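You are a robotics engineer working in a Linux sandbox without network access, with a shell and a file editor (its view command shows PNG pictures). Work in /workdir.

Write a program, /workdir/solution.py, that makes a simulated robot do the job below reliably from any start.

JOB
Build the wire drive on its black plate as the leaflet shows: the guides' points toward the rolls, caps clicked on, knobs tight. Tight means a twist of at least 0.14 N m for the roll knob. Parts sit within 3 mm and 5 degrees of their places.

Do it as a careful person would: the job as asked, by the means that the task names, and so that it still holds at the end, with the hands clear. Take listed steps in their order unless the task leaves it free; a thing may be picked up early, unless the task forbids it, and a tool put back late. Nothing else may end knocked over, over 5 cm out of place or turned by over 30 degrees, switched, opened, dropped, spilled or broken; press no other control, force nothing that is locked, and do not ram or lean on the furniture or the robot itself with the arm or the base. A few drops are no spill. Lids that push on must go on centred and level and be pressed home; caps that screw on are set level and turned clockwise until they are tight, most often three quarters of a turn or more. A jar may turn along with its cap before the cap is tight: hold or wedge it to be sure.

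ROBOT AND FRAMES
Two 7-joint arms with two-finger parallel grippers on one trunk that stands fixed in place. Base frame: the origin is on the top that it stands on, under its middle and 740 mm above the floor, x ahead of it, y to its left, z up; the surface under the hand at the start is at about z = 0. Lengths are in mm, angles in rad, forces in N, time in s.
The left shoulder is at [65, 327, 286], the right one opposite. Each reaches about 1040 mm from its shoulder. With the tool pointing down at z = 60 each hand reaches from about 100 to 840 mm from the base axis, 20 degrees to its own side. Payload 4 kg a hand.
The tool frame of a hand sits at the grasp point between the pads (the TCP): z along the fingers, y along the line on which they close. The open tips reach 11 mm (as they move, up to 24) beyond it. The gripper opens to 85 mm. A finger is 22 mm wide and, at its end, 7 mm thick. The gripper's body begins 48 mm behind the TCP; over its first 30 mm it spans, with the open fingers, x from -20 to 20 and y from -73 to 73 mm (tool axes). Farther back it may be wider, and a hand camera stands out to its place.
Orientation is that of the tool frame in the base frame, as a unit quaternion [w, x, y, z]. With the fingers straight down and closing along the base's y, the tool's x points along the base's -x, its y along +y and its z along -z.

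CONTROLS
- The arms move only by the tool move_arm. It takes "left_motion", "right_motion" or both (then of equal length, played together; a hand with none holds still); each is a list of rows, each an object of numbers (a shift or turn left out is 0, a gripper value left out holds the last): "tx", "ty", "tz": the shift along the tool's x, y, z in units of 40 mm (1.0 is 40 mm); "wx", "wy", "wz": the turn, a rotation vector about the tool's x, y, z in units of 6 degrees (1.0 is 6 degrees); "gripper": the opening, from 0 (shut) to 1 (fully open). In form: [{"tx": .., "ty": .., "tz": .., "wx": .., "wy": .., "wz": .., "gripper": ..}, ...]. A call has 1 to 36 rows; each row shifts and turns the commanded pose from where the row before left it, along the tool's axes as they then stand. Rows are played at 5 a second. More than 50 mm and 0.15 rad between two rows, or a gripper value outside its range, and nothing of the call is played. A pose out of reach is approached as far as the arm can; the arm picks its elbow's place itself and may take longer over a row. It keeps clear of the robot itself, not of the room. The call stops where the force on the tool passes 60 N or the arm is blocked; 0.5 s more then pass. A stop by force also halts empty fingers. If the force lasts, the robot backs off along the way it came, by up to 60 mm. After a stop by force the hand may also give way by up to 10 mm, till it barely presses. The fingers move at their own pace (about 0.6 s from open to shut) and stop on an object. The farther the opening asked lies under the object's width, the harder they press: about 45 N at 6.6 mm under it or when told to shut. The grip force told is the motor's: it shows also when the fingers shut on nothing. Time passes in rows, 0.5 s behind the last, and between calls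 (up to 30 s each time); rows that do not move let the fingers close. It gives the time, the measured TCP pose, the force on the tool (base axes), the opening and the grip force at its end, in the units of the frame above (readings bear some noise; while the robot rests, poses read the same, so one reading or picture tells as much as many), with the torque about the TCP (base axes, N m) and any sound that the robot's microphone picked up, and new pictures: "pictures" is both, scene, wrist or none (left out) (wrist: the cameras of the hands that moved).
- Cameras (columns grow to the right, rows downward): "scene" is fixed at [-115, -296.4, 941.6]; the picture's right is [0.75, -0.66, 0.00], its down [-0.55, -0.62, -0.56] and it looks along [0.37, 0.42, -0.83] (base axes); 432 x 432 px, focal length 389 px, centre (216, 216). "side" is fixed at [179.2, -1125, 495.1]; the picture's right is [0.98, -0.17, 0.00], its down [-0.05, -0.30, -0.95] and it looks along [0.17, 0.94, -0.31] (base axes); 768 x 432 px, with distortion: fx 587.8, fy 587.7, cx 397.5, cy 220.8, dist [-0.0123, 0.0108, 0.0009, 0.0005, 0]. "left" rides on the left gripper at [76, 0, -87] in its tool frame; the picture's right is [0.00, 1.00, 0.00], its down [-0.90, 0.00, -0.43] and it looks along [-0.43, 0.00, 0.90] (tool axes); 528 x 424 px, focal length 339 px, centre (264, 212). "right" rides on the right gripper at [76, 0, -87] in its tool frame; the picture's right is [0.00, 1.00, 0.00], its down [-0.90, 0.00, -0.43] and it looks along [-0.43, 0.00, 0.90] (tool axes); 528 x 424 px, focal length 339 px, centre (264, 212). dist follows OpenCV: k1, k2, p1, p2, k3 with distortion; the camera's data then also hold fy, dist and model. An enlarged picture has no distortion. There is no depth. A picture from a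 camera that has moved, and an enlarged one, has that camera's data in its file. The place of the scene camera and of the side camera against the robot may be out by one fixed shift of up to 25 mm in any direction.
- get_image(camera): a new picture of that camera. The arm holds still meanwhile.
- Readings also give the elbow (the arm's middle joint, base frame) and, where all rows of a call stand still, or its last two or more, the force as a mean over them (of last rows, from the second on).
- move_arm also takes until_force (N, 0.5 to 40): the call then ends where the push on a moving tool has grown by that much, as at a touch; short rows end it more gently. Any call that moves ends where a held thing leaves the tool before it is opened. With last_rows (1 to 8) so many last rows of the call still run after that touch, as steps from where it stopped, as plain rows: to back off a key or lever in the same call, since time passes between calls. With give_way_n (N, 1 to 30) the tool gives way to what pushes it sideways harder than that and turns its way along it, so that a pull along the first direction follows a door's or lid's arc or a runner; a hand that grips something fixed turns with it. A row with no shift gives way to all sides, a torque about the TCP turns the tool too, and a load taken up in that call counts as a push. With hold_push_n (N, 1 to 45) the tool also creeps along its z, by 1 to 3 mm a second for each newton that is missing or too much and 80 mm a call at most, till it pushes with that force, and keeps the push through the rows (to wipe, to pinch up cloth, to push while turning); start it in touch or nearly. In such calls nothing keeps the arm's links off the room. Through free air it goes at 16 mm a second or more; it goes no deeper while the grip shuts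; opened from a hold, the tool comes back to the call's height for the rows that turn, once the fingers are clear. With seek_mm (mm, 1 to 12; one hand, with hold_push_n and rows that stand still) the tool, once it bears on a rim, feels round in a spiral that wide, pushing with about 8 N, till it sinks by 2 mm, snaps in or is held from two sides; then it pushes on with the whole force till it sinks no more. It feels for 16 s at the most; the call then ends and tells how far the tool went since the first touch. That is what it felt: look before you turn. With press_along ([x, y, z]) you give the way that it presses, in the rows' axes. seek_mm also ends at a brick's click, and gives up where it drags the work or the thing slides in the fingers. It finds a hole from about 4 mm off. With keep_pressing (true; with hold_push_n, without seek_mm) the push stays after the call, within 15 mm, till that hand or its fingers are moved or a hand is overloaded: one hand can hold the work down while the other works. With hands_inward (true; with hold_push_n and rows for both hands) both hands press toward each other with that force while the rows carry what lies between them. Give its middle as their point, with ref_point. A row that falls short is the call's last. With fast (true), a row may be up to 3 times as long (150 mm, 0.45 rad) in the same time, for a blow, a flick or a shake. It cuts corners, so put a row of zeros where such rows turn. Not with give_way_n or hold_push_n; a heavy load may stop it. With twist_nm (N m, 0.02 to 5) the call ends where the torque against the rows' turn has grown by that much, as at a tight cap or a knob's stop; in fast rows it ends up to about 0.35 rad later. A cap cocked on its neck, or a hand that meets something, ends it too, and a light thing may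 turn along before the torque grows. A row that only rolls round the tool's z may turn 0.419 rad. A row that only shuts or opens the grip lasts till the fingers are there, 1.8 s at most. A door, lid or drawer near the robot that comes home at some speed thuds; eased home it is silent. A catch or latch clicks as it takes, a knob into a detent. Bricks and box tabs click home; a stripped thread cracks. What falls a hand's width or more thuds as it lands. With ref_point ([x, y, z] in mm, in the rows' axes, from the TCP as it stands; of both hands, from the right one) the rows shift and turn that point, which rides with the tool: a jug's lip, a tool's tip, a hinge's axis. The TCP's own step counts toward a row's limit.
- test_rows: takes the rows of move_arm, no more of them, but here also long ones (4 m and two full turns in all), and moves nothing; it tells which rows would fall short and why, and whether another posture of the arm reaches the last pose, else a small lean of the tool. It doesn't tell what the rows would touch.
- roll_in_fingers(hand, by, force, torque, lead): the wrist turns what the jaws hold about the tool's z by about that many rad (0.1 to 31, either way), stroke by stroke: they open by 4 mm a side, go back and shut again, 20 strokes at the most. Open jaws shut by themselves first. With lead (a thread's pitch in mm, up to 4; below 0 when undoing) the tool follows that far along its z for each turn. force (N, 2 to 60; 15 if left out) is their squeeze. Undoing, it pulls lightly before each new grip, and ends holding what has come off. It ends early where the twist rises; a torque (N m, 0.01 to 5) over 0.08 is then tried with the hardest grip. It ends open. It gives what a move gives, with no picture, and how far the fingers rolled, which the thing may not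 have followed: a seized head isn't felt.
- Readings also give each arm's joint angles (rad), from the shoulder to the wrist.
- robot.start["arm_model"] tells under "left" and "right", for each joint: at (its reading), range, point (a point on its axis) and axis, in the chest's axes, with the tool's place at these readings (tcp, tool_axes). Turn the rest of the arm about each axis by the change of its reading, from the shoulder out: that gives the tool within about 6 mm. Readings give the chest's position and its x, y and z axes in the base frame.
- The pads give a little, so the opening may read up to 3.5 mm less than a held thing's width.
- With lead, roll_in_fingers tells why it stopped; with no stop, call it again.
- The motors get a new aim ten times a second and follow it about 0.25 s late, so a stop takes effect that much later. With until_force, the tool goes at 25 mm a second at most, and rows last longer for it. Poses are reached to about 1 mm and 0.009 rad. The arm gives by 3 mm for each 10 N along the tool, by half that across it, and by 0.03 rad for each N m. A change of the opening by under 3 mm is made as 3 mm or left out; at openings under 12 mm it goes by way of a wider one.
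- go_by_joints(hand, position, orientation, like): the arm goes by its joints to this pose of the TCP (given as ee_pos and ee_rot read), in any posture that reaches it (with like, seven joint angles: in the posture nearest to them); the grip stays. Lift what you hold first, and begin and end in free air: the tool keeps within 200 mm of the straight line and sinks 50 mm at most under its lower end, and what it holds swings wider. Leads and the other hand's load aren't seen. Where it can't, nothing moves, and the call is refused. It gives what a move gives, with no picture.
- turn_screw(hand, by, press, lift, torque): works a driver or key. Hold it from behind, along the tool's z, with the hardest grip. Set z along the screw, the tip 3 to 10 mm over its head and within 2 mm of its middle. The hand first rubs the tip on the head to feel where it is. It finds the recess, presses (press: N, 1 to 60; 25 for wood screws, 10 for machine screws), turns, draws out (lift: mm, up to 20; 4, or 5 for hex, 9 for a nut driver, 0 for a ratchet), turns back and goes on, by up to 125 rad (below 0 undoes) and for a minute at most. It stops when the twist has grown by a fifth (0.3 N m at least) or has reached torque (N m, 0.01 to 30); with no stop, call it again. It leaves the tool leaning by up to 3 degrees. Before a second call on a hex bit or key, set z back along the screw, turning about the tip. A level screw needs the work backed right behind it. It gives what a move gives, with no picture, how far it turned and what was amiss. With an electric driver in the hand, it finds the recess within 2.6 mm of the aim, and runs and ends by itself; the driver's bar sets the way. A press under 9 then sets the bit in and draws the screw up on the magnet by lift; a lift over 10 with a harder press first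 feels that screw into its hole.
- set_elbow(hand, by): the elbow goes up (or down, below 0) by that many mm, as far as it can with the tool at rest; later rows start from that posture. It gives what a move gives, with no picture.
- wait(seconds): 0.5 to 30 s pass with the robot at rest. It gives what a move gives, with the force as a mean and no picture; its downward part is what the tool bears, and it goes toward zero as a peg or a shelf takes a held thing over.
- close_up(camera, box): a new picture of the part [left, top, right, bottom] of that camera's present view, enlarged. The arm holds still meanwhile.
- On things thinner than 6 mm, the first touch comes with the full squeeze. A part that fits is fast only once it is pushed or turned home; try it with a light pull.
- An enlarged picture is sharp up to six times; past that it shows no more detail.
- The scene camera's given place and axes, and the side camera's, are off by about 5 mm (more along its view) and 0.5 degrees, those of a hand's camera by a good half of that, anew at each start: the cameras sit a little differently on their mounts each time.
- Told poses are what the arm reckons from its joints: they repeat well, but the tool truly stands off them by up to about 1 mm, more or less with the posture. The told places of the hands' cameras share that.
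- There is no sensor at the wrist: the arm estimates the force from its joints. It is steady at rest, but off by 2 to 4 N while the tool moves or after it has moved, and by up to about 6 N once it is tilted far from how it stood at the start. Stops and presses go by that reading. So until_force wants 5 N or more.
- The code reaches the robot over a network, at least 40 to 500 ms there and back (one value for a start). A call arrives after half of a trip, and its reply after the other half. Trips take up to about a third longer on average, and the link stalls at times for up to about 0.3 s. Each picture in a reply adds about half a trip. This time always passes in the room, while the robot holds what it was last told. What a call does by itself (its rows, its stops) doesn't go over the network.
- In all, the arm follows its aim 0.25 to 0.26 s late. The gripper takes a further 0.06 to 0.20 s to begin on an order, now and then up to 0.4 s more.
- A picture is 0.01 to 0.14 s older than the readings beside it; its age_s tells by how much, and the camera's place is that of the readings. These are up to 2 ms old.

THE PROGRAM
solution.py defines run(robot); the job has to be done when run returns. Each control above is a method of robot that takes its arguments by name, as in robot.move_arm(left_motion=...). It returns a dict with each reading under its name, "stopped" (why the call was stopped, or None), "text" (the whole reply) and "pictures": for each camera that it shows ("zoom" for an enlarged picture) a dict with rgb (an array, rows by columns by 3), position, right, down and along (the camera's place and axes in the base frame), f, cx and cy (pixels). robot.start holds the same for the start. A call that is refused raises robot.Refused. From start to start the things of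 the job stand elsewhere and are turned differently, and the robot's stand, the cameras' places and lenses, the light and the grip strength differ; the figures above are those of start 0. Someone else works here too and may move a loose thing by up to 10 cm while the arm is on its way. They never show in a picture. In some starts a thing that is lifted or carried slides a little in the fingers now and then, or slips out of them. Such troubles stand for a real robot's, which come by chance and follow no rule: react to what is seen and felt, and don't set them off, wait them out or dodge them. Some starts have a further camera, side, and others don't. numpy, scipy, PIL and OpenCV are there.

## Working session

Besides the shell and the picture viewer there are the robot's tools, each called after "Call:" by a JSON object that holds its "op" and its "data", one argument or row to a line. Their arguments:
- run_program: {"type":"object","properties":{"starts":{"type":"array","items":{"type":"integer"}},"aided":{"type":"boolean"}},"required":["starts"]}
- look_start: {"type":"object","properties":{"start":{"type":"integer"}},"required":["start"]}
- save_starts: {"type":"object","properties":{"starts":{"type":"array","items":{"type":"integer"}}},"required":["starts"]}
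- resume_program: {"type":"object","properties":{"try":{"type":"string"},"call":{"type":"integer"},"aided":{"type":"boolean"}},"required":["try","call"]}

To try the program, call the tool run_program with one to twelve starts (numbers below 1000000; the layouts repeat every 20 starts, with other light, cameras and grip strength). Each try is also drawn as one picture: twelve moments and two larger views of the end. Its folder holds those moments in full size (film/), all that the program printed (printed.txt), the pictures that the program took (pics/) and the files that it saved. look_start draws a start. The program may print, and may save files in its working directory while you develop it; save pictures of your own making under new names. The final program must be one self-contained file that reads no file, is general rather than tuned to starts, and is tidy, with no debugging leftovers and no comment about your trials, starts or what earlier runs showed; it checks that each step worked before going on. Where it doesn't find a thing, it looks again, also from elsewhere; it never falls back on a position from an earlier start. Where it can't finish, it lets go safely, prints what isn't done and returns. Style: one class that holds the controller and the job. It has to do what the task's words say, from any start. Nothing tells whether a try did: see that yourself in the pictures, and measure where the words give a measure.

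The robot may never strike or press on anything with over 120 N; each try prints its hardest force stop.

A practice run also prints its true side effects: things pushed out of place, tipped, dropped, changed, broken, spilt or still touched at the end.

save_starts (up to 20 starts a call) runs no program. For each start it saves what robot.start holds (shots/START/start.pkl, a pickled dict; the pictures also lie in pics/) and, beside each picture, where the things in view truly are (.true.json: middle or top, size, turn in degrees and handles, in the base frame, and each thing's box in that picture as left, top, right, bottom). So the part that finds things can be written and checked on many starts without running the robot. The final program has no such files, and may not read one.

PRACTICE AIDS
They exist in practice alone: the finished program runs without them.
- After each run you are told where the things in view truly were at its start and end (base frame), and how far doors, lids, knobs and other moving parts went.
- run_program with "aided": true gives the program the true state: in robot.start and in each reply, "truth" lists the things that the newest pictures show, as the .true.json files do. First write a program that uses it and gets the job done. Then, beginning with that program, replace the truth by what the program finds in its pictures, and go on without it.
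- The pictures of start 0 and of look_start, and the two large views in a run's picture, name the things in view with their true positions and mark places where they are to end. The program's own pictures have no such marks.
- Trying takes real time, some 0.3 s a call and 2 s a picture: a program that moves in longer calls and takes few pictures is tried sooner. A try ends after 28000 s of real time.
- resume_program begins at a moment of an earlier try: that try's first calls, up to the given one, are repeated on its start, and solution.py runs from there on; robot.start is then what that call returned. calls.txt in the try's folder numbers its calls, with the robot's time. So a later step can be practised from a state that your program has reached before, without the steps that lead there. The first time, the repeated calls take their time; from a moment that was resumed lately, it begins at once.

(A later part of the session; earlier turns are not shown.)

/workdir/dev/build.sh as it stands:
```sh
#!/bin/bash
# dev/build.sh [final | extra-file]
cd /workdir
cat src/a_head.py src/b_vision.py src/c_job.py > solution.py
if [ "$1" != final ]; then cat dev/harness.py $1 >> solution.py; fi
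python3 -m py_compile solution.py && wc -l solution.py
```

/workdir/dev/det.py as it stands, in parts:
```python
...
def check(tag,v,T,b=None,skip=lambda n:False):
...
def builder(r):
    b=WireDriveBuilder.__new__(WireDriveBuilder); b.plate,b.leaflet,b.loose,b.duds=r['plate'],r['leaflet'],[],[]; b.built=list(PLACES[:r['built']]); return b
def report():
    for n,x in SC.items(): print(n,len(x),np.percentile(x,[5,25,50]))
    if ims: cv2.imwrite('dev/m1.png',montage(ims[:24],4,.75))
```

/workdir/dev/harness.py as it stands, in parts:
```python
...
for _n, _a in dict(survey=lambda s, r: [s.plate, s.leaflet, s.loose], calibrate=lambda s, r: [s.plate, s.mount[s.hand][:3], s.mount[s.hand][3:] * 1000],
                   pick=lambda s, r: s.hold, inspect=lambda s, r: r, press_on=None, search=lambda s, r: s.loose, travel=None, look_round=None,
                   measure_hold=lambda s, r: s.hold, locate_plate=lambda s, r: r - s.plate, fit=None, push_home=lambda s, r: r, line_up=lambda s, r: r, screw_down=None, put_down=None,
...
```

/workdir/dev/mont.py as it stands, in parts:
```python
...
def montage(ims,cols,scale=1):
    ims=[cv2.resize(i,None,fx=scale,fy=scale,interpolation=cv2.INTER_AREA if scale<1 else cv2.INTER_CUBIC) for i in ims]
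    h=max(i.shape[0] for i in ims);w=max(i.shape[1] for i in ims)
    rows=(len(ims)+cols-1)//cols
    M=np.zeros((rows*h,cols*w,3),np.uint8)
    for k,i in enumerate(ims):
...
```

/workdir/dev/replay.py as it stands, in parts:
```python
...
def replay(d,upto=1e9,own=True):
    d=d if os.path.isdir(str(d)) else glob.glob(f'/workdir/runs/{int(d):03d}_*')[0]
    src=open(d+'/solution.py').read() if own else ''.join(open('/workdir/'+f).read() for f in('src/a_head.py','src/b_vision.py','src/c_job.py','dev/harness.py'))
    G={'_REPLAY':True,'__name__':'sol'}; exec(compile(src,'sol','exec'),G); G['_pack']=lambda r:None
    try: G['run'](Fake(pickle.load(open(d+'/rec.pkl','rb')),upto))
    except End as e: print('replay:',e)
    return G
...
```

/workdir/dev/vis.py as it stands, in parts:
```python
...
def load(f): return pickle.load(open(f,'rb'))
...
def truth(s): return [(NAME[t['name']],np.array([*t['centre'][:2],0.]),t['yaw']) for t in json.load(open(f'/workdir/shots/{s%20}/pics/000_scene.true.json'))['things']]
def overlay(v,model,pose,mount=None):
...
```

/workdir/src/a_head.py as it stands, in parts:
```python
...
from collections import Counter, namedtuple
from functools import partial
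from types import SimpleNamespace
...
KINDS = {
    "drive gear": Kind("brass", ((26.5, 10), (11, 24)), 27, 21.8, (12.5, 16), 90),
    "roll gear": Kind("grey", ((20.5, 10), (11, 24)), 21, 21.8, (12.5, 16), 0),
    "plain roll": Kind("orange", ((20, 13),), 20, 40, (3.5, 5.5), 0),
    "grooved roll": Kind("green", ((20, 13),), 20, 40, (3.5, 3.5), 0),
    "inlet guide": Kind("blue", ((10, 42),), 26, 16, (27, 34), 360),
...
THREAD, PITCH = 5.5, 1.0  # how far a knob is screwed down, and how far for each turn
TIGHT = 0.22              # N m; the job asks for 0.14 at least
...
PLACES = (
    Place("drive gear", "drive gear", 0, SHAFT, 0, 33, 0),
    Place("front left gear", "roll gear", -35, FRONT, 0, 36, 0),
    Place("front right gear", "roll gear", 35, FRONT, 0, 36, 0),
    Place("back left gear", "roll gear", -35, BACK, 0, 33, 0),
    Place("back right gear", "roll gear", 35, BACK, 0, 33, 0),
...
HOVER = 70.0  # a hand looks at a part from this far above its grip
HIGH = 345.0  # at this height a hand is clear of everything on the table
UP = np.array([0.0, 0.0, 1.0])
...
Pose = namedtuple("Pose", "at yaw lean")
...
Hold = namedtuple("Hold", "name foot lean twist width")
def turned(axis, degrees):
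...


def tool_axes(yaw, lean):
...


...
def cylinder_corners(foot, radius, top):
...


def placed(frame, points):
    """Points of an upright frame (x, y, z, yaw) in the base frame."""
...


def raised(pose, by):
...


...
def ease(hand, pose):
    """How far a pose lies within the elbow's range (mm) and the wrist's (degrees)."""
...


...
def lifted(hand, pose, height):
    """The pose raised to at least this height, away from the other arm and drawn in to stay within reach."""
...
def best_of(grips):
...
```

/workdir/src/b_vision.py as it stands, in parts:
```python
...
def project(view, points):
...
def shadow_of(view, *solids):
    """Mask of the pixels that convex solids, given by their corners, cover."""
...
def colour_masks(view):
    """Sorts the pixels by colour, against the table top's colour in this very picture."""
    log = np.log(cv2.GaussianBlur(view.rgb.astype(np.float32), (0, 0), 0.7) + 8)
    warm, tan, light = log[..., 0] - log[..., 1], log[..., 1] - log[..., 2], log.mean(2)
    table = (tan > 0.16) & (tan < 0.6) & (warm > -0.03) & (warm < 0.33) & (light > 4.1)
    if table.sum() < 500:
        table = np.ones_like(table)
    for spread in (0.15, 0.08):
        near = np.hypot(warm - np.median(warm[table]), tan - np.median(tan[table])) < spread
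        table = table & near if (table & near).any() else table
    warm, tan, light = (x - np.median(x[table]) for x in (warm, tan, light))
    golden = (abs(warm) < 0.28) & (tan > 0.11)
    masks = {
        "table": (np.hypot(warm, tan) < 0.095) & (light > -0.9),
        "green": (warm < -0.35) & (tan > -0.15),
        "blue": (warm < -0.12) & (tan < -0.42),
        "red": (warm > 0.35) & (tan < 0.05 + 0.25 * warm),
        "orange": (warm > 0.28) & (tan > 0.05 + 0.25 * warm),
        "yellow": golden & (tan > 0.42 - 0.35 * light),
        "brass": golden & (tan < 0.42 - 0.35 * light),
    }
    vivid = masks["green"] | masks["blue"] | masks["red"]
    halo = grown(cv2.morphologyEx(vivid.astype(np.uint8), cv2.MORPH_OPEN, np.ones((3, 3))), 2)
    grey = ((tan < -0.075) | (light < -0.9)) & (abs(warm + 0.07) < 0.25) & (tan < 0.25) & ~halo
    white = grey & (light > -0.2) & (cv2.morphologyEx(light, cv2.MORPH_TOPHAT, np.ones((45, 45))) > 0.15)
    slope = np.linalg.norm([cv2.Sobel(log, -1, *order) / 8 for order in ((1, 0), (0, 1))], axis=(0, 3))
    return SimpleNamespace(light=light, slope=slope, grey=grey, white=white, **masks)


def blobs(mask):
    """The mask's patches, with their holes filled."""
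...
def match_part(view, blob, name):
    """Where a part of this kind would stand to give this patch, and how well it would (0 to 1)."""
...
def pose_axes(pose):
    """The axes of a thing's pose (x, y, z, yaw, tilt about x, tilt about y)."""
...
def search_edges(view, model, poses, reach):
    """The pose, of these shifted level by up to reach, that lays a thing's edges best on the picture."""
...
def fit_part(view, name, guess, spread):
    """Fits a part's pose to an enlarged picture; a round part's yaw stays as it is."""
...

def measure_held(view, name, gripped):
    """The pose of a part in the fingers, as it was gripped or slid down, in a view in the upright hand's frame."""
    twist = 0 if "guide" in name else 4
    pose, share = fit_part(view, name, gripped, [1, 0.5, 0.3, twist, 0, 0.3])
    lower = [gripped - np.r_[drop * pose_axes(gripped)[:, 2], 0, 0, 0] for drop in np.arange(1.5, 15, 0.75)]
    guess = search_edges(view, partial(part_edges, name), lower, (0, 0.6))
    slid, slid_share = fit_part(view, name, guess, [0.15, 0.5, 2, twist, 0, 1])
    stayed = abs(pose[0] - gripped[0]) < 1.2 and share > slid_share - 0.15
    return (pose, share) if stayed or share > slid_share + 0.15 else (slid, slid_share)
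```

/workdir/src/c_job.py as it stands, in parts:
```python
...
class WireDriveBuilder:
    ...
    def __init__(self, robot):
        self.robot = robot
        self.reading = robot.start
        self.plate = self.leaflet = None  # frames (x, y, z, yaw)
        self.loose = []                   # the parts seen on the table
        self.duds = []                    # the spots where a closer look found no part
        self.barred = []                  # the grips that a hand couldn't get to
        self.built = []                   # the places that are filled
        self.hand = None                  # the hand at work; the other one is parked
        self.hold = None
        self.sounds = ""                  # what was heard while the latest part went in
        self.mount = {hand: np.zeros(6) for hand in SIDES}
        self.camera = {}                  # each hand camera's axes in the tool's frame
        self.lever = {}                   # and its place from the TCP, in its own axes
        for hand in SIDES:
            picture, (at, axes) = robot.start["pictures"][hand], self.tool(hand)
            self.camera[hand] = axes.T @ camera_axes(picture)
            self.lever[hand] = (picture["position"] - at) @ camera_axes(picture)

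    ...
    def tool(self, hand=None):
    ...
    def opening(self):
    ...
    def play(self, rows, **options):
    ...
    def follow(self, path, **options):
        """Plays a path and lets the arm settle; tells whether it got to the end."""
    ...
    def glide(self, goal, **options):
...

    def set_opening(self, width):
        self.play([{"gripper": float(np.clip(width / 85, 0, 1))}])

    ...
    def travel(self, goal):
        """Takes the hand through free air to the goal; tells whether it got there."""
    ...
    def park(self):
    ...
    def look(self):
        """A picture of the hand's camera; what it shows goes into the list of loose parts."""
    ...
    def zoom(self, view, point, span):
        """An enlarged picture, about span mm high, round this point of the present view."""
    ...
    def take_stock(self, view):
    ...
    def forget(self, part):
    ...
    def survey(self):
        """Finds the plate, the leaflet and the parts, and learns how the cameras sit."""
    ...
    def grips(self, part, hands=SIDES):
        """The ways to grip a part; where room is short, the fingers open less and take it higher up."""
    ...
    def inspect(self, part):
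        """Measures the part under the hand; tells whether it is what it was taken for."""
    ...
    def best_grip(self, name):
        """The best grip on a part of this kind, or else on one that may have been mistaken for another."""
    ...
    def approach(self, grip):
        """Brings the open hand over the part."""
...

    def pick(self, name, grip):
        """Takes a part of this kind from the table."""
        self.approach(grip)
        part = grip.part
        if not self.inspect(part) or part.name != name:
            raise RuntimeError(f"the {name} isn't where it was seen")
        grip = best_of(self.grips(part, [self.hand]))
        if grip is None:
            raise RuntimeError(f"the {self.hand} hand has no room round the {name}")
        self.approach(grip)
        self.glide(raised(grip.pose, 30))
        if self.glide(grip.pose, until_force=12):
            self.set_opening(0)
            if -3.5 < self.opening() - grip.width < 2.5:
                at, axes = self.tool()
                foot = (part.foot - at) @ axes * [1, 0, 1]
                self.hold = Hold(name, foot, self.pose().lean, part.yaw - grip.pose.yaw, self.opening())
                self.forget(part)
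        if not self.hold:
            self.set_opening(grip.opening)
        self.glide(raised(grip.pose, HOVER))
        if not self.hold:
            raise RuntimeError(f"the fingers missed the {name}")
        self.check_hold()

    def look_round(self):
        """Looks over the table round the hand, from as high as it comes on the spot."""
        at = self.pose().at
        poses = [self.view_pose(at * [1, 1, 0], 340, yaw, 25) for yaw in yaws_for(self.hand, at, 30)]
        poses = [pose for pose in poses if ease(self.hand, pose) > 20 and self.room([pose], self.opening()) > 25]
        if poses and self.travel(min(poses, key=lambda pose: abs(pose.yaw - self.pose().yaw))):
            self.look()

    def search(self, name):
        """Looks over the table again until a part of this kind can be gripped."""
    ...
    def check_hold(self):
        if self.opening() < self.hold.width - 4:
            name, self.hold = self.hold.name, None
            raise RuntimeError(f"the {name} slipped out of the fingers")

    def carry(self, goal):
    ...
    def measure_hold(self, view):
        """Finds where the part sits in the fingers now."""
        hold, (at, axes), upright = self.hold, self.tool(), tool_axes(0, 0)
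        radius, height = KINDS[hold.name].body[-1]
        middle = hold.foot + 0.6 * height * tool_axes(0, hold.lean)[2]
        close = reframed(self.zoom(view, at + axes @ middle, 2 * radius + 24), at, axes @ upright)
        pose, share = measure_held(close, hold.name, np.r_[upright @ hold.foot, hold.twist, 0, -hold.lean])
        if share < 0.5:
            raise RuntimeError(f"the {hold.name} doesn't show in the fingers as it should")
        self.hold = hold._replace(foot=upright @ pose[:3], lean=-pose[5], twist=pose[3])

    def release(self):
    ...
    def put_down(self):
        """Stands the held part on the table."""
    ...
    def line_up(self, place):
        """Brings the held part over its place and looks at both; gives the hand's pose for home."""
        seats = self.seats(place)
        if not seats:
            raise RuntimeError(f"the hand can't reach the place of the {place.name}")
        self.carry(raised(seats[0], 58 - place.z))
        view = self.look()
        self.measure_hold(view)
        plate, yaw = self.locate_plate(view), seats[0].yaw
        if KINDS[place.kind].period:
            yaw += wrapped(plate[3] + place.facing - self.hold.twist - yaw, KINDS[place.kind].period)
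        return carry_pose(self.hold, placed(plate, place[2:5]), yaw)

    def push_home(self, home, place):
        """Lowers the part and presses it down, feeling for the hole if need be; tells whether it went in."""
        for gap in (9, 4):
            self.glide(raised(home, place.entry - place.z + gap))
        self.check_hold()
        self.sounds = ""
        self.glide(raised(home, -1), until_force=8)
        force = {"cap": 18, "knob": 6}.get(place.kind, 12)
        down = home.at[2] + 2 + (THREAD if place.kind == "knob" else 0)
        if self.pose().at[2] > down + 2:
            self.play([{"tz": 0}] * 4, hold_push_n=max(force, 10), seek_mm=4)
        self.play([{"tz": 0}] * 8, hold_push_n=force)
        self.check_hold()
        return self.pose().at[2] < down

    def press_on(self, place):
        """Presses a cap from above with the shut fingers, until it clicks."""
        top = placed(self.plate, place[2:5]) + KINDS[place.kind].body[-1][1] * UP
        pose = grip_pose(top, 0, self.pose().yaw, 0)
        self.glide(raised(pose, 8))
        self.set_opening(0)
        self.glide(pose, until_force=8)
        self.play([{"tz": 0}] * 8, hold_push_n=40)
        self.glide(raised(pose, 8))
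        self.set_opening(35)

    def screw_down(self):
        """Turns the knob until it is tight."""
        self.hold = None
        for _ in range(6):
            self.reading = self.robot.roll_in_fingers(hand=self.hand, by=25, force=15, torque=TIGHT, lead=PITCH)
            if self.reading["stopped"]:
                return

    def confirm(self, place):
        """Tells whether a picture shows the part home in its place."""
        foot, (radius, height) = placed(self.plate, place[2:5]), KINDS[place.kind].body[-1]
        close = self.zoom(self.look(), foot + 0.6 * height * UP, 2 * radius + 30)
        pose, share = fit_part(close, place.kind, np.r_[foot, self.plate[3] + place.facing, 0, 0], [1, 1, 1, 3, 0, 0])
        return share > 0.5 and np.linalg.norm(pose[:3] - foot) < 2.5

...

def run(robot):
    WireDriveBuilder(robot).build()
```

View /workdir/dev/m1.png

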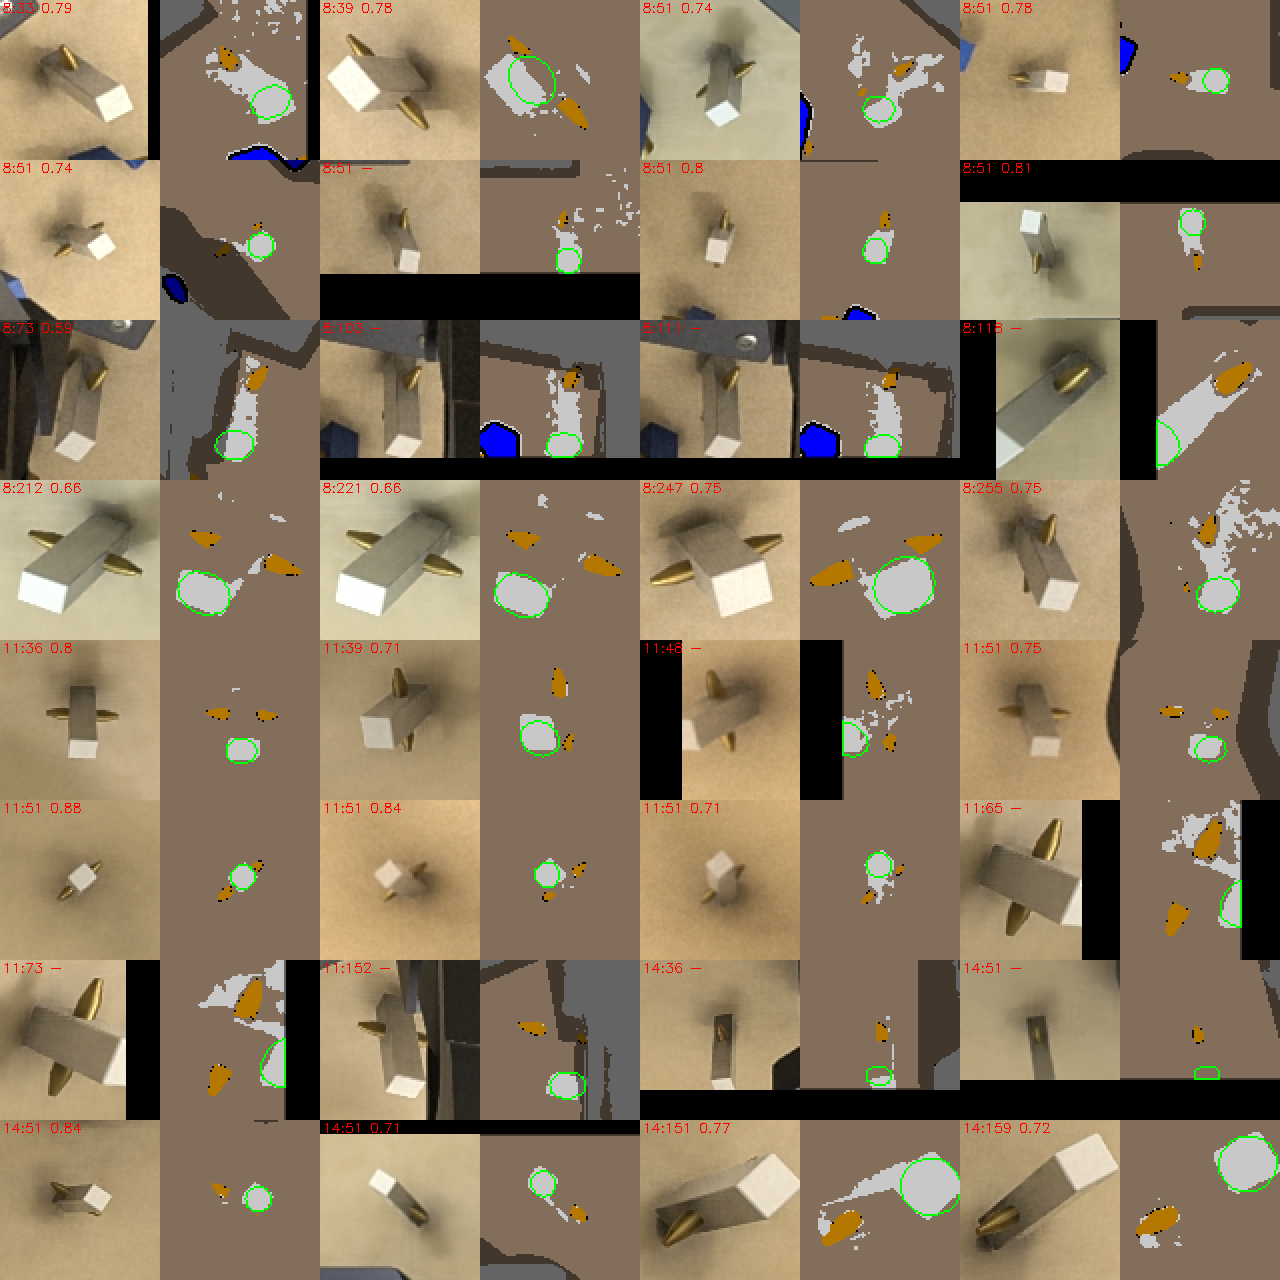

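```bash
cd /workdir; python3 - <<'E'
def sub(f,a,b,cnt=1):
    s=open(f).read(); assert s.count(a)==cnt,(f,a,s.count(a)); open(f,'w').write(s.replace(a,b))
sub('src/b_vision.py','''    white = grey & (light > -0.2) & (cv2.morphologyEx(light, cv2.MORPH_TOPHAT, np.ones((45, 45))) > 0.15)
''','''    gleam = cv2.morphologyEx(light, cv2.MORPH_TOPHAT, np.ones((45, 45))) * (grey & (light > -0.2))
    white = gleam > np.maximum(0.13, 0.62 * ndimage.maximum_filter(gleam, 35))
''')
E
cat > /tmp/v4.py <<'E'
exec(open('dev/det.py').read())
for s in map(int,sys.argv[1:]):
    R=load(f'data/views_015_{s}.pkl'); T=truth(s)
    for r in R:
        if r['built']>4 or not r['cal'] or r['held']: continue
        v=SimpleNamespace(**r['view']); v.colours=colour_masks(v)
        check(f"{s}:{r['n']}",v,T,builder(r),skip=lambda n:'gear' in n and r['n']>52)
report()
E
python3 /tmp/v4.py 5 6 7 8 9 10 11 12 13 14 15 16 | cut -c1-170
```

```text
5:51 ['FP knob [359. 294.] 0.63 d2 roll gear', 'miss inlet guide [426. 223.]']
5:51 ['miss inlet guide [107. 198.]']
5:107 ['FP roll gear [282. 358.] 0.71 d70 roll gear']
5:123 ['FP roll gear [407. -34.] 0.52 d81 grooved roll', 'miss inlet guide [282. 334.]']
5:129 ['FP roll gear [285. 358.] 0.92 d72 roll gear']
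5:145 ['FP roll gear [240. 239.] 0.87 d131 roll gear']
5:180 ['FP roll gear [219. 240.] 0.92 d128 drive gear']
6:51 ['FP knob [409. 195.] 0.77 d2 roll gear', 'FP drive gear [131. -40.] 0.52 d5 plain roll']
6:71 ['miss middle guide [ 42. 128.]']
6:74 ['miss middle guide [280. 319.]']
6:128 ['FP roll gear [240. 240.] 0.85 d73 drive gear']
6:144 ['FP roll gear [314. 199.] 0.56 d13 middle guide']
6:165 ['FP roll gear [160. 239.] 0.94 d135 roll gear']
7:51 ['FP knob [248. 335.] 0.79 d1 roll gear']
7:51 ['FP knob [189. 419.] 0.71 d4 roll gear']
7:51 ['FP roll gear [ 165. -128.] 0.78 d8 knob']
7:51 ['FP roll gear [ 166. -135.] 0.51 d3 knob']
7:135 ['FP knob [351.   7.] 0.51 d86 outlet guide']
7:138 ['miss middle guide [256. 361.]']
7:154 ['FP roll gear [200. 239.] 0.87 d38 roll gear']
8:95 ['FP roll gear [482. 139.] 0.58 d3 knob']
8:134 ['FP roll gear [450. 123.] 0.56 d39 knob']
9:51 ['miss inlet guide [124. 132.]']
9:51 ['FP knob [275.  73.] 0.80 d2 roll gear']
9:90 ['FP knob [450. -39.] 0.56 d66 grooved roll']
10:51 ['FP knob [266. 152.] 0.76 d3 roll gear']
10:51 ['FP knob [424. 281.] 0.73 d4 roll gear', 'FP roll gear [201.  10.] 0.58 d4 knob', 'miss roll gear [249. 276.]']
10:51 ['FP knob [423. 282.] 0.70 d2 roll gear', 'miss roll gear [280. 154.]']
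10:51 ['FP drive gear [  50. -110.] 0.53 d2 plain roll']
10:54 ['FP outlet guide [147. 170.] 0.62 d14 outlet guide']
10:89 ['FP knob [179.  87.] 0.55 d9 roll gear']
11:51 ['FP knob [361. 162.] 0.72 d4 roll gear']
11:51 ['miss roll gear [469.  38.]']
11:51 ['miss roll gear [196. 236.]']
11:51 ['FP outlet guide [ 78. 205.] 0.59 d15 outlet guide', 'miss inlet guide [115.  28.]']
11:51 ['FP knob [365. 154.] 0.59 d5 roll gear']
11:103 ['FP roll gear [243. 606.] 0.51 d257 roll gear']
11:115 ['FP roll gear [425. 435.] 0.95 d50 roll gear']
11:117 ['FP roll gear [426. 435.] 0.90 d49 roll gear']
11:133 ['FP knob [473. -27.] 0.58 d64 roll gear']
11:152 ['FP knob [451. -40.] 0.52 d84 roll gear']
12:51 ['FP knob [274. 175.] 0.74 d4 roll gear', 'FP knob [484.  89.] 0.53 d7 roll gear']
12:51 ['FP knob [416. 172.] 0.80 d2 roll gear']
12:51 ['miss roll gear [330. 152.]']
12:83 ['FP roll gear [180. 152.] 0.83 d96 roll gear', 'miss middle guide [180.  47.]']
12:85 ['FP roll gear [181. 151.] 0.91 d95 roll gear']
12:101 ['FP knob [450. -41.] 0.54 d128 roll gear']
13:51 ['miss outlet guide [359. 385.]']
13:111 ['FP knob [448. 115.] 0.51 d128 inlet guide']
13:130 ['FP knob [452.  57.] 0.54 d115 knob']
14:51 ['FP knob [341.  98.] 0.65 d5 roll gear']
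14:51 ['miss middle guide [436. 197.]']
14:51 ['FP roll gear [ 246. -254.] 0.66 d5 knob']
14:51 ['FP knob [242.  57.] 0.80 d2 roll gear', 'miss middle guide [95. 38.]']
14:63 ['FP drive gear [409. 259.] 0.97 d74 inlet guide']
14:69 ['FP drive gear [408. 259.] 0.95 d73 inlet guide']
14:123 ['FP roll gear [ 179. -236.] 0.67 d4 knob', 'FP roll gear [ 251. -259.] 0.61 d5 knob', 'FP knob [ 366. -120.] 0.51 d149 cap']
14:151 ['miss middle guide [463. 185.]']
14:167 ['FP roll gear [182.  60.] 0.90 d60 roll gear']
15:51 ['FP roll gear [219. 426.] 0.96 d218 roll gear', 'FP knob [250.  98.] 0.65 d1 roll gear']
15:51 ['miss plain roll [424. 170.]']
15:51 ['FP knob [251.  95.] 0.76 d2 roll gear', 'FP knob [232.  15.] 0.76 d1 roll gear']
15:57 ['FP knob [444. 415.] 0.60 d11 roll gear']
15:73 ['FP inlet guide [389. 188.] 0.58 d18 inlet guide']
15:85 ['FP roll gear [276.  46.] 0.87 d53 roll gear']
15:87 ['FP roll gear [277.  45.] 0.86 d53 roll gear']
15:103 ['FP roll gear [275.  45.] 0.90 d52 roll gear', 'miss middle guide [480. 193.]']
15:106 ['FP roll gear [276.  45.] 0.87 d53 roll gear']
15:148 ['FP roll gear [220. 426.] 0.91 d217 roll gear']
15:164 ['FP roll gear [219. 240.] 0.92 d118 outlet guide']
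16:51 ['FP knob [410. 216.] 0.76 d2 roll gear']
16:114 ['miss middle guide [431. 262.]']
16:130 ['FP roll gear [446. -41.] 0.52 d88 knob']
16:134 ['miss middle guide [365.  89.]']
roll gear 250 [0.61 0.79 0.85]
outlet guide 53 [0.61 0.69 0.73]
knob 126 [0.59 0.75 0.79]
middle guide 39 [0.57 0.65 0.69]
grooved roll 116 [0.57 0.83 0.87]
cap 151 [0.57 0.77 0.81]
plain roll 104 [0.56 0.76 0.9 ]
drive gear 57 [0.72 0.95 0.96]
inlet guide 50 [0.53 0.63 0.71]
```

```bash
cd /workdir; cat > /tmp/v5.py <<'E'
exec(open('dev/det.py').read())
V=[]
for s in range(5,17):
    R=load(f'data/views_015_{s}.pkl'); T=truth(s); f=[x[1] for x in T if x[0]=='middle guide'][0]
    for r in R:
        if r['built']>9: break
        v=SimpleNamespace(**r['view']); u=project(v,f+[0,0,42])
        if not((u>15).all() and (u<[513,409]).all()): continue
        v.colours=colour_masks(v); b=builder(r); b.take_stock(v)
        if (shadow_of(v,cylinder_corners(f+42*UP,10,0))&v.hidden).any(): continue
        V.append((s,r['n'],v,f))
pickle.dump(V,open('/tmp/V.pkl','wb'))
E
python3 /tmp/v5.py; cat > /tmp/v6.py <<'E'
exec(open('dev/det.py').read())
V=load('/tmp/V.pkl')
for lo,fac in ((.13,0),(.13,.4),(.13,.5),(.13,.62),(.1,.45),(.17,.4)):
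    sc=[];bad=[]
    for s,n,v,f in V:
        c=v.colours; gleam = cv2.morphologyEx(c.light, cv2.MORPH_TOPHAT, np.ones((45, 45))) * (c.grey & (c.light > -0.2))
        w=gleam > np.maximum(lo, fac * ndimage.maximum_filter(gleam, 35))
        r=[match_part(v,b,'middle guide') for b in blobs(w&~v.hidden)]
        x=max([q for ft,q in r if np.linalg.norm(ft-f)<9],default=0); sc.append(x)
        if x<.5: bad.append(f'{s}:{n}:{x:.1f}')
    print(lo,fac,len(sc),np.percentile(sc,[10,25,50,75]),bad)
E
python3 /tmp/v6.py
```

```text
0.13 0 70 [0.5  0.68 0.75 0.8 ] ['7:51:0.0', '12:83:0.0', '15:65:0.0', '15:73:0.0', '15:95:0.3', '15:106:0.0', '16:240:0.4']
0.13 0.4 70 [0.54 0.66 0.76 0.79] ['7:51:0.0', '10:251:0.0', '15:106:0.0', '16:134:0.5']
0.13 0.5 70 [0.51 0.6  0.71 0.77] ['7:51:0.0', '7:146:0.0', '8:51:0.0', '8:255:0.0', '10:251:0.0', '16:134:0.4']
0.13 0.62 70 [0.   0.55 0.66 0.71] ['6:51:0.0', '6:74:0.0', '6:174:0.0', '6:183:0.0', '7:51:0.0', '7:138:0.0', '7:146:0.0', '8:51:0.0', '8:255:0.0', '10:251:0.0', '12:83:0.0', '14:51:0.5', '14:51:0.5', '14:151:0.0', '15:95:0.0', '16:114:0.4', '16:134:0.0']
0.1 0.45 70 [0.53 0.65 0.74 0.78] ['7:51:0.0', '7:146:0.5', '8:255:0.4', '10:251:0.0', '16:134:0.4']
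0.17 0.4 70 [0.54 0.65 0.74 0.78] ['7:51:0.0', '10:251:0.0', '15:106:0.0', '16:134:0.5']
```

```bash
cd /workdir; python3 - <<'E'
def sub(f,a,b,cnt=1):
    s=open(f).read(); assert s.count(a)==cnt,(f,a,s.count(a)); open(f,'w').write(s.replace(a,b))
A,B,C='src/a_head.py','src/b_vision.py','src/c_job.py'
sub(B,'0.62 * ndimage','0.4 * ndimage')
s=open(B).read(); i=s.index('def measure_held')
s=s[:i]+'''def measure_held(view, name, gripped):
    """The pose of a part in the fingers, in a view in the upright hand's frame: as gripped, slid down or tipped."""
    model, twist, up = partial(part_edges, name), 0 if "guide" in name else 4, pose_axes(gripped)[:, 2]
    pose, share = fit_part(view, name, gripped, [1, 0.5, 0.3, twist, 0, 0.3])
    lower = [gripped - np.r_[drop * up, 0, 0, 0] for drop in np.arange(1.5, 15, 0.75)]
    slid, slid_share = fit_part(view, name, search_edges(view, model, lower, (0, 0.6)), [0.15, 0.5, 2, twist, 0, 1])
    stayed = abs(pose[0] - gripped[0]) < 1.2 and share > slid_share - 0.15
    if not stayed and share < slid_share + 0.15:
        pose, share = slid, slid_share
    if share < 0.7:
        pivot = (KINDS[name].tips[0] + 5) * up
        askew = [gripped + np.r_[pivot - turned("y", tilt) @ pivot, 0, 0, tilt] for tilt in range(-30, 31, 3)]
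        tipped = fit_part(view, name, search_edges(view, model, askew, (1.8, 0.6)), [1, 0.5, 1.5, twist, 0, 3])
        if tipped[1] > share + 0.15:
            return tipped
    return pose, share


def measure_on_place(view, name, foot, yaw, heights):
    """The pose of a part that sits at one of these heights over a spot, and the share of its edges that show."""
    poses = [np.r_[foot + height * UP, yaw, 0, 0] for height in heights]
    guess = search_edges(view, partial(part_edges, name), poses, (1.8, 1.8))
    return fit_part(view, name, guess, [1, 1, 0.7, 3, *[0 if len(poses) == 1 else 5] * 2])
'''
open(B,'w').write(s)

s=open(C).read()
i,j=s.index('    def pick(self, name, grip):'),s.index('    def look_round(self):')
s=s[:i]+'''    def pick(self, name, grip):
        """Takes a part of this kind from the table."""
        self.approach(grip)
        if not self.inspect(grip.part) or grip.part.name != name:
            raise RuntimeError(f"the {name} isn't where it was seen")
        self.forget(grip.part)
        self.grasp(grip.part)

    def grasp(self, part):
        """Grips a part that has been measured, and lifts it."""
        grip = best_of(self.grips(part, [self.hand]))
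        if grip is None:
            raise RuntimeError(f"the {self.hand} hand has no room round the {part.name}")
        self.approach(grip)
        self.glide(raised(grip.pose, 30))
        if self.glide(grip.pose, until_force=12):
            self.set_opening(0)
            if -3.5 < self.opening() - grip.width < 2:
                at, axes = self.tool()
                foot = (part.foot - at) @ axes * [1, 0, 1]
                self.hold = Hold(part.name, foot, self.pose().lean, part.yaw - grip.pose.yaw, self.opening())
        if not self.hold:
            self.set_opening(grip.opening)
        self.glide(raised(grip.pose, HOVER))
        if not self.hold:
            raise RuntimeError(f"the fingers missed the {part.name}")
        self.check_hold()

'''+s[j:]
open(C,'w').write(s)
E
grep -n "def check_hold" src/c_job.py
```

```text
390:    def check_hold(self):
```

```bash
cd /workdir; python3 - <<'E'
def sub(f,a,b,cnt=1):
    s=open(f).read(); assert s.count(a)==cnt,(f,a,s.count(a)); open(f,'w').write(s.replace(a,b))
A,B,C='src/a_head.py','src/b_vision.py','src/c_job.py'
sub(C,'''        self.forget(grip.part)
        self.grasp(grip.part)''','''        self.grasp(grip.part)''')
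sub(C,'''        self.approach(grip)
        self.glide(raised(grip.pose, 30))
''','''        self.approach(grip)
        self.forget(part)
        self.glide(raised(grip.pose, 30))
''')
sub(C,'''        if self.opening() < self.hold.width - 4:
            name, self.hold = self.hold.name, None
            raise RuntimeError(f"the {name} slipped out of the fingers")
''','''        if abs(self.opening() - self.hold.width) > 4:
            name = self.hold.name
            self.release()
            raise RuntimeError(f"the {name} slipped out of the fingers")
''')
sub(C,'''        """Finds where the part sits in the fingers now."""''','''        """Finds where the part sits in the fingers now; tells whether it showed clearly."""''')
sub(C,'''        if share < 0.5:
            raise RuntimeError(f"the {hold.name} doesn't show in the fingers as it should")
        self.hold = hold._replace(foot=upright @ pose[:3], lean=-pose[5], twist=pose[3])
''','''        if share > 0.5:
            self.hold = hold._replace(foot=upright @ pose[:3], lean=-pose[5], twist=pose[3])
        return share > 0.5
''')
sub(C,'''        self.measure_hold(view)
        plate, yaw''','''        if not self.measure_hold(view) or abs(self.hold.lean) > UPRIGHT:
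            raise RuntimeError(f"the {place.kind} sits askew in the fingers")
        plate, yaw''')
sub(C,'''    def set_opening(self, width):''','''    def creep(self, pose, start, end):
        """Goes in short rows from one height over a pose to another; tells whether nothing was in the way."""
        count = min(int(abs(end - start) / 0.8), 34)
        return self.follow([raised(pose, z) for z in np.linspace(start, end, count + 1)[1:]], until_force=5)

    def set_opening(self, width):''')
sub(A,'''HIGH = 345.0  #''','''UPRIGHT = 6.0  # a part is fitted by a hand that leans no more than this
HIGH = 345.0  #''')
s=open(C).read()
i,j=s.index('    def push_home(self'),s.index('def run(robot)')
s=s[:i]+'''    def push_home(self, home, place):
        """Lowers the part gently, helps it where it sticks and presses it down; tells whether it went in."""
        entry, floor = place.entry - place.z, home.at[2] + (THREAD if place.kind == "knob" else 0)
        for gap in (8, 3):
            self.glide(raised(home, entry + gap))
        self.check_hold()
        self.sounds = ""
        self.creep(home, entry + 3, -1)
        if self.pose().at[2] > floor + 3:
            self.play([{"tz": 0}] * 4, hold_push_n=8, seek_mm=2.5)
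        if self.pose().at[2] > floor + 3:
            self.rock()
        if self.pose().at[2] < floor + 3:
            self.play([{"tz": 0}] * 8, hold_push_n={"cap": 18, "knob": 6}.get(place.kind, 12))
        self.check_hold()
        return self.pose().at[2] < floor + 2

    def rock(self):
        """Rocks the part to and fro about its middle under a light push, which frees it where it has wedged."""
        middle = self.hold.foot + KINDS[self.hold.name].body[-1][1] / 2 * tool_axes(0, self.hold.lean)[2]
        rows = [{"wy": 0.2 * way} for way in [1] * 6 + [-1] * 12 + [1] * 6 + [0] * 3]
        self.play(rows, hold_push_n=8, ref_point=middle.tolist())

    def click_on(self):
        """Presses the cap harder if it hasn't clicked yet; tells whether it is fast, by ear or by a light pull."""
        if "snap" not in self.sounds:
            self.play([{"tz": 0}] * 8, hold_push_n=36)
        if "snap" in self.sounds:
            return True
        self.glide(self.pose())
        return not self.creep(self.pose(), 0, 6)

    def roll(self, way):
        """Turns the knob one way until that ends by itself; gives the turns made, or 0 if there was no end."""
        turns = 0.0
        for _ in range(6):
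            self.reading = self.robot.roll_in_fingers(hand=self.hand, by=25 * way, torque=TIGHT, lead=PITCH * way)
            turns += abs(self.reading.get("fingers rolled", 0)) / (2 * np.pi)
            if self.reading["stopped"]:
                return turns
        return 0.0

    def screw_down(self):
        """Tells whether the knob came tight at the end of its thread; if not, it is taken off again."""
        if self.roll(1) * PITCH > 0.75 * THREAD:
            return True
        self.roll(-1)
        return False

    def see_place(self, place, heights):
        """Measures the part that sits at one of these heights over its place."""
        foot, (radius, height) = placed(self.plate, place[2:5]), KINDS[place.kind].body[-1]
        close = self.zoom(self.look(), foot + (0.6 * height + max(heights) / 2) * UP, 2 * radius + 30 + max(heights))
        return measure_on_place(close, place.kind, foot, self.plate[3] + place.facing, heights)

    def confirm(self, place):
        """Tells whether the part is seen home in its place, from where the hand is or else from another side."""
        foot, start = placed(self.plate, place[2:5]), self.pose()
        others = [Pose(foot + 100 * UP, start.yaw + turn, 0.0) for turn in (70, -70, 140, -140)]
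        for pose in [None] + [pose for pose in others if ease(self.hand, pose) > 0][:2]:
            if pose is None or self.travel(pose):
                seen, share = self.see_place(place, [0])
                if share > 0.6 and np.linalg.norm(seen[:3] - foot) < 2.5:
                    return True
        return False

    def fit(self, place):
        """Puts the held part into its place."""
        home = self.line_up(place)
        fasten = {"cap": self.click_on, "knob": self.screw_down}.get(place.kind)
        self.unsettled = place
        went_in = self.push_home(home, place) and (fasten is None or fasten())
        if went_in:
            self.release()
        self.glide(self.pose()._replace(at=home.at + (62 - place.z) * UP))
        if not went_in:
            self.check_hold()
            raise RuntimeError(f"the {place.kind} doesn't go in")
        if fasten is None and not self.confirm(place):
            raise RuntimeError(f"the {place.kind} doesn't sit as it should")
        self.built.append(place)
        self.unsettled = None

    def retake(self, place):
        """Grips the part again if it was left on its place."""
        self.glide(lifted(self.hand, self.pose(), placed(self.plate, place[2:5])[2] + 105))
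        pose, share = self.see_place(place, np.arange(0, place.entry - place.z + 1, 1.5))
        if share > 0.6:
            self.grasp(SimpleNamespace(name=place.kind, foot=pose[:3], yaw=pose[3], error=0.5))

    def recover(self):
        """Clears up after a step that failed: the part goes back on the table, or is looked for."""
        place, self.unsettled = self.unsettled, None
        if place and not self.hold:
            self.retake(place)
        if self.hold:
            self.put_down()
        else:
            self.look_round()

    def install(self, place):
        """Fetches and fits one part, starting over where something goes wrong; tells whether it is in."""
        for _ in range(10):
            try:
                if not self.hold:
                    grip = self.best_grip(place.kind) or self.search(place.kind)
                    if grip is None:
                        print(f"No {place.kind} is to be seen within reach.")
                        return False
                    self.pick(place.kind, grip)
                if abs(self.hold.lean) > UPRIGHT:
                    self.put_down()
                else:
                    self.fit(place)
                    return True
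            except (RuntimeError, self.robot.Refused) as trouble:
                print(f"Starting over with the {place.name}: {trouble}.")
                with suppress(RuntimeError, self.robot.Refused):
                    self.recover()
        return False

    def build(self):
        try:
            self.survey()
            for place in PLACES:
                if not self.install(place):
                    break
        except (RuntimeError, self.robot.Refused) as trouble:
            print(f"Stopped: {trouble}.")
        if self.hold:
            self.glide(raised(self.pose(), -self.pose().at[2]), until_force=6)
            self.release()
        if len(self.built) < len(PLACES):
            print("Not fitted:", ", ".join(place.name for place in PLACES if place not in self.built))
        self.park()


'''+s[j:]
s=s.replace('''        self.hold = None
        self.sounds = ""  ''','''        self.hold = None
        self.unsettled = None             # the place on which a part may have been left, not home
        self.sounds = ""  ''')
open(C,'w').write(s)
sub(A,'from functools import partial','from contextlib import suppress\nfrom functools import partial')
E
grep -n "def release" -A4 src/c_job.py
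```

```text
419:    def release(self):
420-        self.set_opening(self.hold.width + 8)
421-        self.hold = None
422-
423-    def free_spot(self):
```

```bash
cd /workdir; python3 - <<'E'
def sub(f,a,b,cnt=1):
    s=open(f).read(); assert s.count(a)==cnt,(f,a,s.count(a)); open(f,'w').write(s.replace(a,b))
A,B,C='src/a_head.py','src/b_vision.py','src/c_job.py'
sub(C,'''        if "snap" in self.sounds:
            return True
        self.glide(self.pose())
        return not self.creep(self.pose(), 0, 6)
''','''        return "snap" in self.sounds or not self.creep(self.pose(), 0, 6)
''')
sub(C,'''        self.glide(lifted(self.hand, self.pose(), placed(self.plate, place[2:5])[2] + 105))
''','')
sub(C,'''        place, self.unsettled = self.unsettled, None
''','''        place, self.unsettled = self.unsettled, None
        self.glide(lifted(self.hand, self.pose(), 165))
''')
sub('dev/harness.py','press_on=None,','rock=None, retake=None, click_on=lambda s, r: [r, s.sounds], roll=lambda s, r: r,')
E
python3 - <<'E'
import os; os.chdir('/workdir')
exec(open('dev/vis.py').read())
# the in-hand pictures of tipped rolls
for s in (6,9,15):
    F=load(f'data/fits_015_start{s}.pkl')
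    F=[f for f in F if 'roll' in f['name'] and 'gear' not in f['name'] and abs(f['guess'][2])<80 and f['guess'][2]<-5 and f['spread'][0]==1]
    for f in F[-4:]:
        v=SimpleNamespace(**f['views'][0]); t=time.time(); p,sh=measure_held(v,f['name'],np.array(f['guess'][:6]))
        print(s,f['n'],f['name'],np.array(f['guess'][:6]),round(f['share'],2),'->',p,round(sh,2),round(time.time()-t,2))
E
```

```text
6 196 plain roll [  0.21   0.   -25.5  180.     0.     0.  ] 0.98 -> [  0.08   0.44 -25.49 180.     0.     0.03] 0.98 0.09
6 216 plain roll [  0.12   0.   -25.1  180.     0.     0.23] 0.98 -> [ -0.08   0.48 -25.11 180.     0.     0.28] 0.98 0.06
6 225 plain roll [ -0.08   0.48 -25.11 180.     0.     0.28] 0.37 -> [ -0.07   0.42 -25.11 180.     0.     0.28] 0.37 0.11
6 229 plain roll [ -0.08   0.48 -25.11 180.     0.     0.28] 0.4 -> [  0.08   0.35 -25.1  180.     0.     0.27] 0.4 0.09
9 188 plain roll [ -0.27   0.   -25.6  300.     0.     0.4 ] 0.98 -> [  0.35   0.68 -25.51 300.     0.     0.42] 0.98 0.05
9 208 grooved roll [  0.11   0.   -26.1  225.     0.     0.09] 0.88 -> [  0.23   0.62 -26.11 225.     0.     0.1 ] 0.88 0.05
9 217 grooved roll [  0.23   0.62 -26.11 225.     0.     0.1 ] 0.4 -> [ -1.53   0.72 -25.74 225.     0.    19.05] 0.98 0.1
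9 221 grooved roll [  0.23   0.62 -26.11 225.     0.     0.1 ] 0.3 -> [ -1.32   0.88 -26.03 225.     0.    18.74] 1.0 0.1
15 193 plain roll [  0.4    0.   -25.8  150.     0.     0.17] 0.98 -> [  0.48  -0.47 -25.78 150.     0.     0.23] 0.98 0.07
15 212 plain roll [  0.04   0.   -25.7  150.     0.     0.05] 0.98 -> [  0.28  -0.37 -25.66 150.     0.     0.1 ] 0.98 0.07
15 221 plain roll [  0.28  -0.37 -25.66 150.     0.     0.1 ] 0.4 -> [  5.1   -0.45 -23.81 150.     0.   -22.36] 0.8 0.1
15 225 plain roll [  0.28  -0.37 -25.66 150.     0.     0.1 ] 0.21 -> [  0.26  -0.26 -29.53 150.     0.    -0.2 ] 0.36 0.11
```

```bash
cd /workdir; sed -i 's/search_edges(view, model, askew, (1.8, 0.6))/search_edges(view, model, askew, (6, 0.6))/; s/for tilt in range(-30, 31, 3)\]/for tilt in range(-36, 37, 3)]/' src/b_vision.py; python3 - <<'E'
import os; os.chdir('/workdir')
exec(open('dev/vis.py').read())
ims=[]
for s in (6,9,15):
    F=load(f'data/fits_015_start{s}.pkl')
    F=[f for f in F if 'roll' in f['name'] and 'gear' not in f['name'] and abs(f['guess'][2])<80 and f['guess'][2]<-5 and f['spread'][0]==1]
    for f in F[-2:]:
        v=SimpleNamespace(**f['views'][0]); t=time.time(); p,sh=measure_held(v,f['name'],np.array(f['guess'][:6]))
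        print(s,f['n'],f['name'],np.array(f['guess'][:6]),round(f['share'],2),'->',p,round(sh,2),round(time.time()-t,2))
        ims.append(overlay(v,partial(part_edges,f['name']),p))
cv2.imwrite('dev/m1.png',montage(ims,3,.7))
E
dev/build.sh
```

```text
6 225 plain roll [ -0.08   0.48 -25.11 180.     0.     0.28] 0.37 -> [  5.34   1.17 -25.46 180.     0.    -8.62] 0.54 0.14
6 229 plain roll [ -0.08   0.48 -25.11 180.     0.     0.28] 0.4 -> [  9.42   0.54 -23.84 180.     0.   -22.2 ] 0.56 0.12
9 217 grooved roll [  0.23   0.62 -26.11 225.     0.     0.1 ] 0.4 -> [ -1.53   0.72 -25.74 225.     0.    19.05] 0.98 0.2
9 221 grooved roll [  0.23   0.62 -26.11 225.     0.     0.1 ] 0.3 -> [ -1.32   0.88 -26.03 225.     0.    18.74] 1.0 0.16
15 221 plain roll [  0.28  -0.37 -25.66 150.     0.     0.1 ] 0.4 -> [  6.62  -0.41 -23.96 150.     0.   -27.38] 0.78 0.12
15 225 plain roll [  0.28  -0.37 -25.66 150.     0.     0.1 ] 0.21 -> [  6.16  -0.48 -23.68 150.     0.   -26.37] 0.75 0.1
1381 solution.py
```

View /workdir/dev/m1.png

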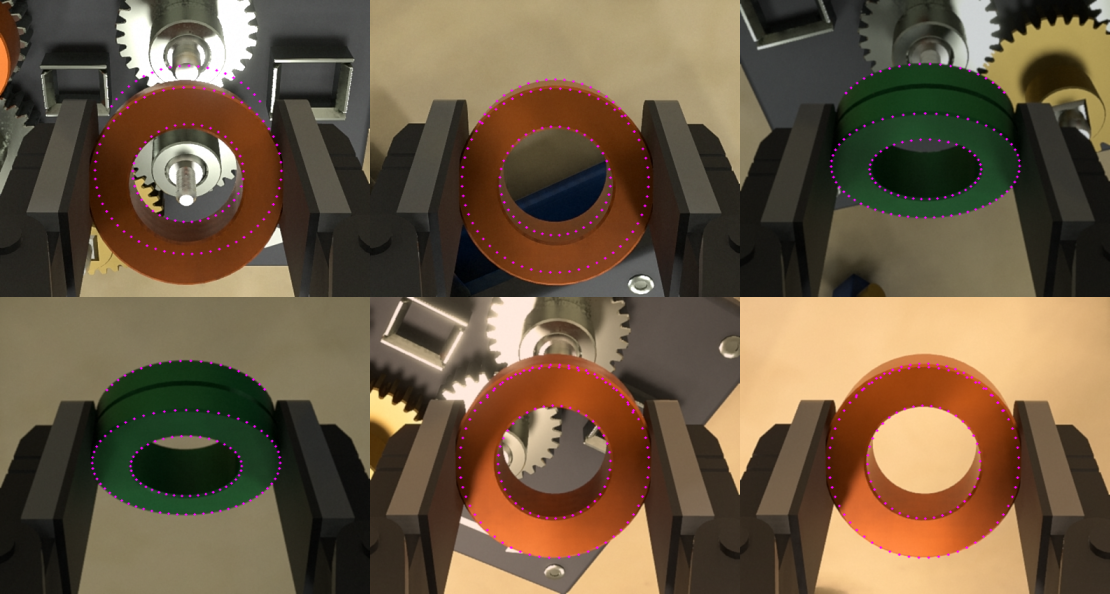

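```bash
cd /workdir; sed -i 's/if tipped\[1\] > share + 0.15:/if tipped[1] > max(share + 0.15, 0.7):/' src/b_vision.py; dev/build.sh
```

```text
1381 solution.py
```

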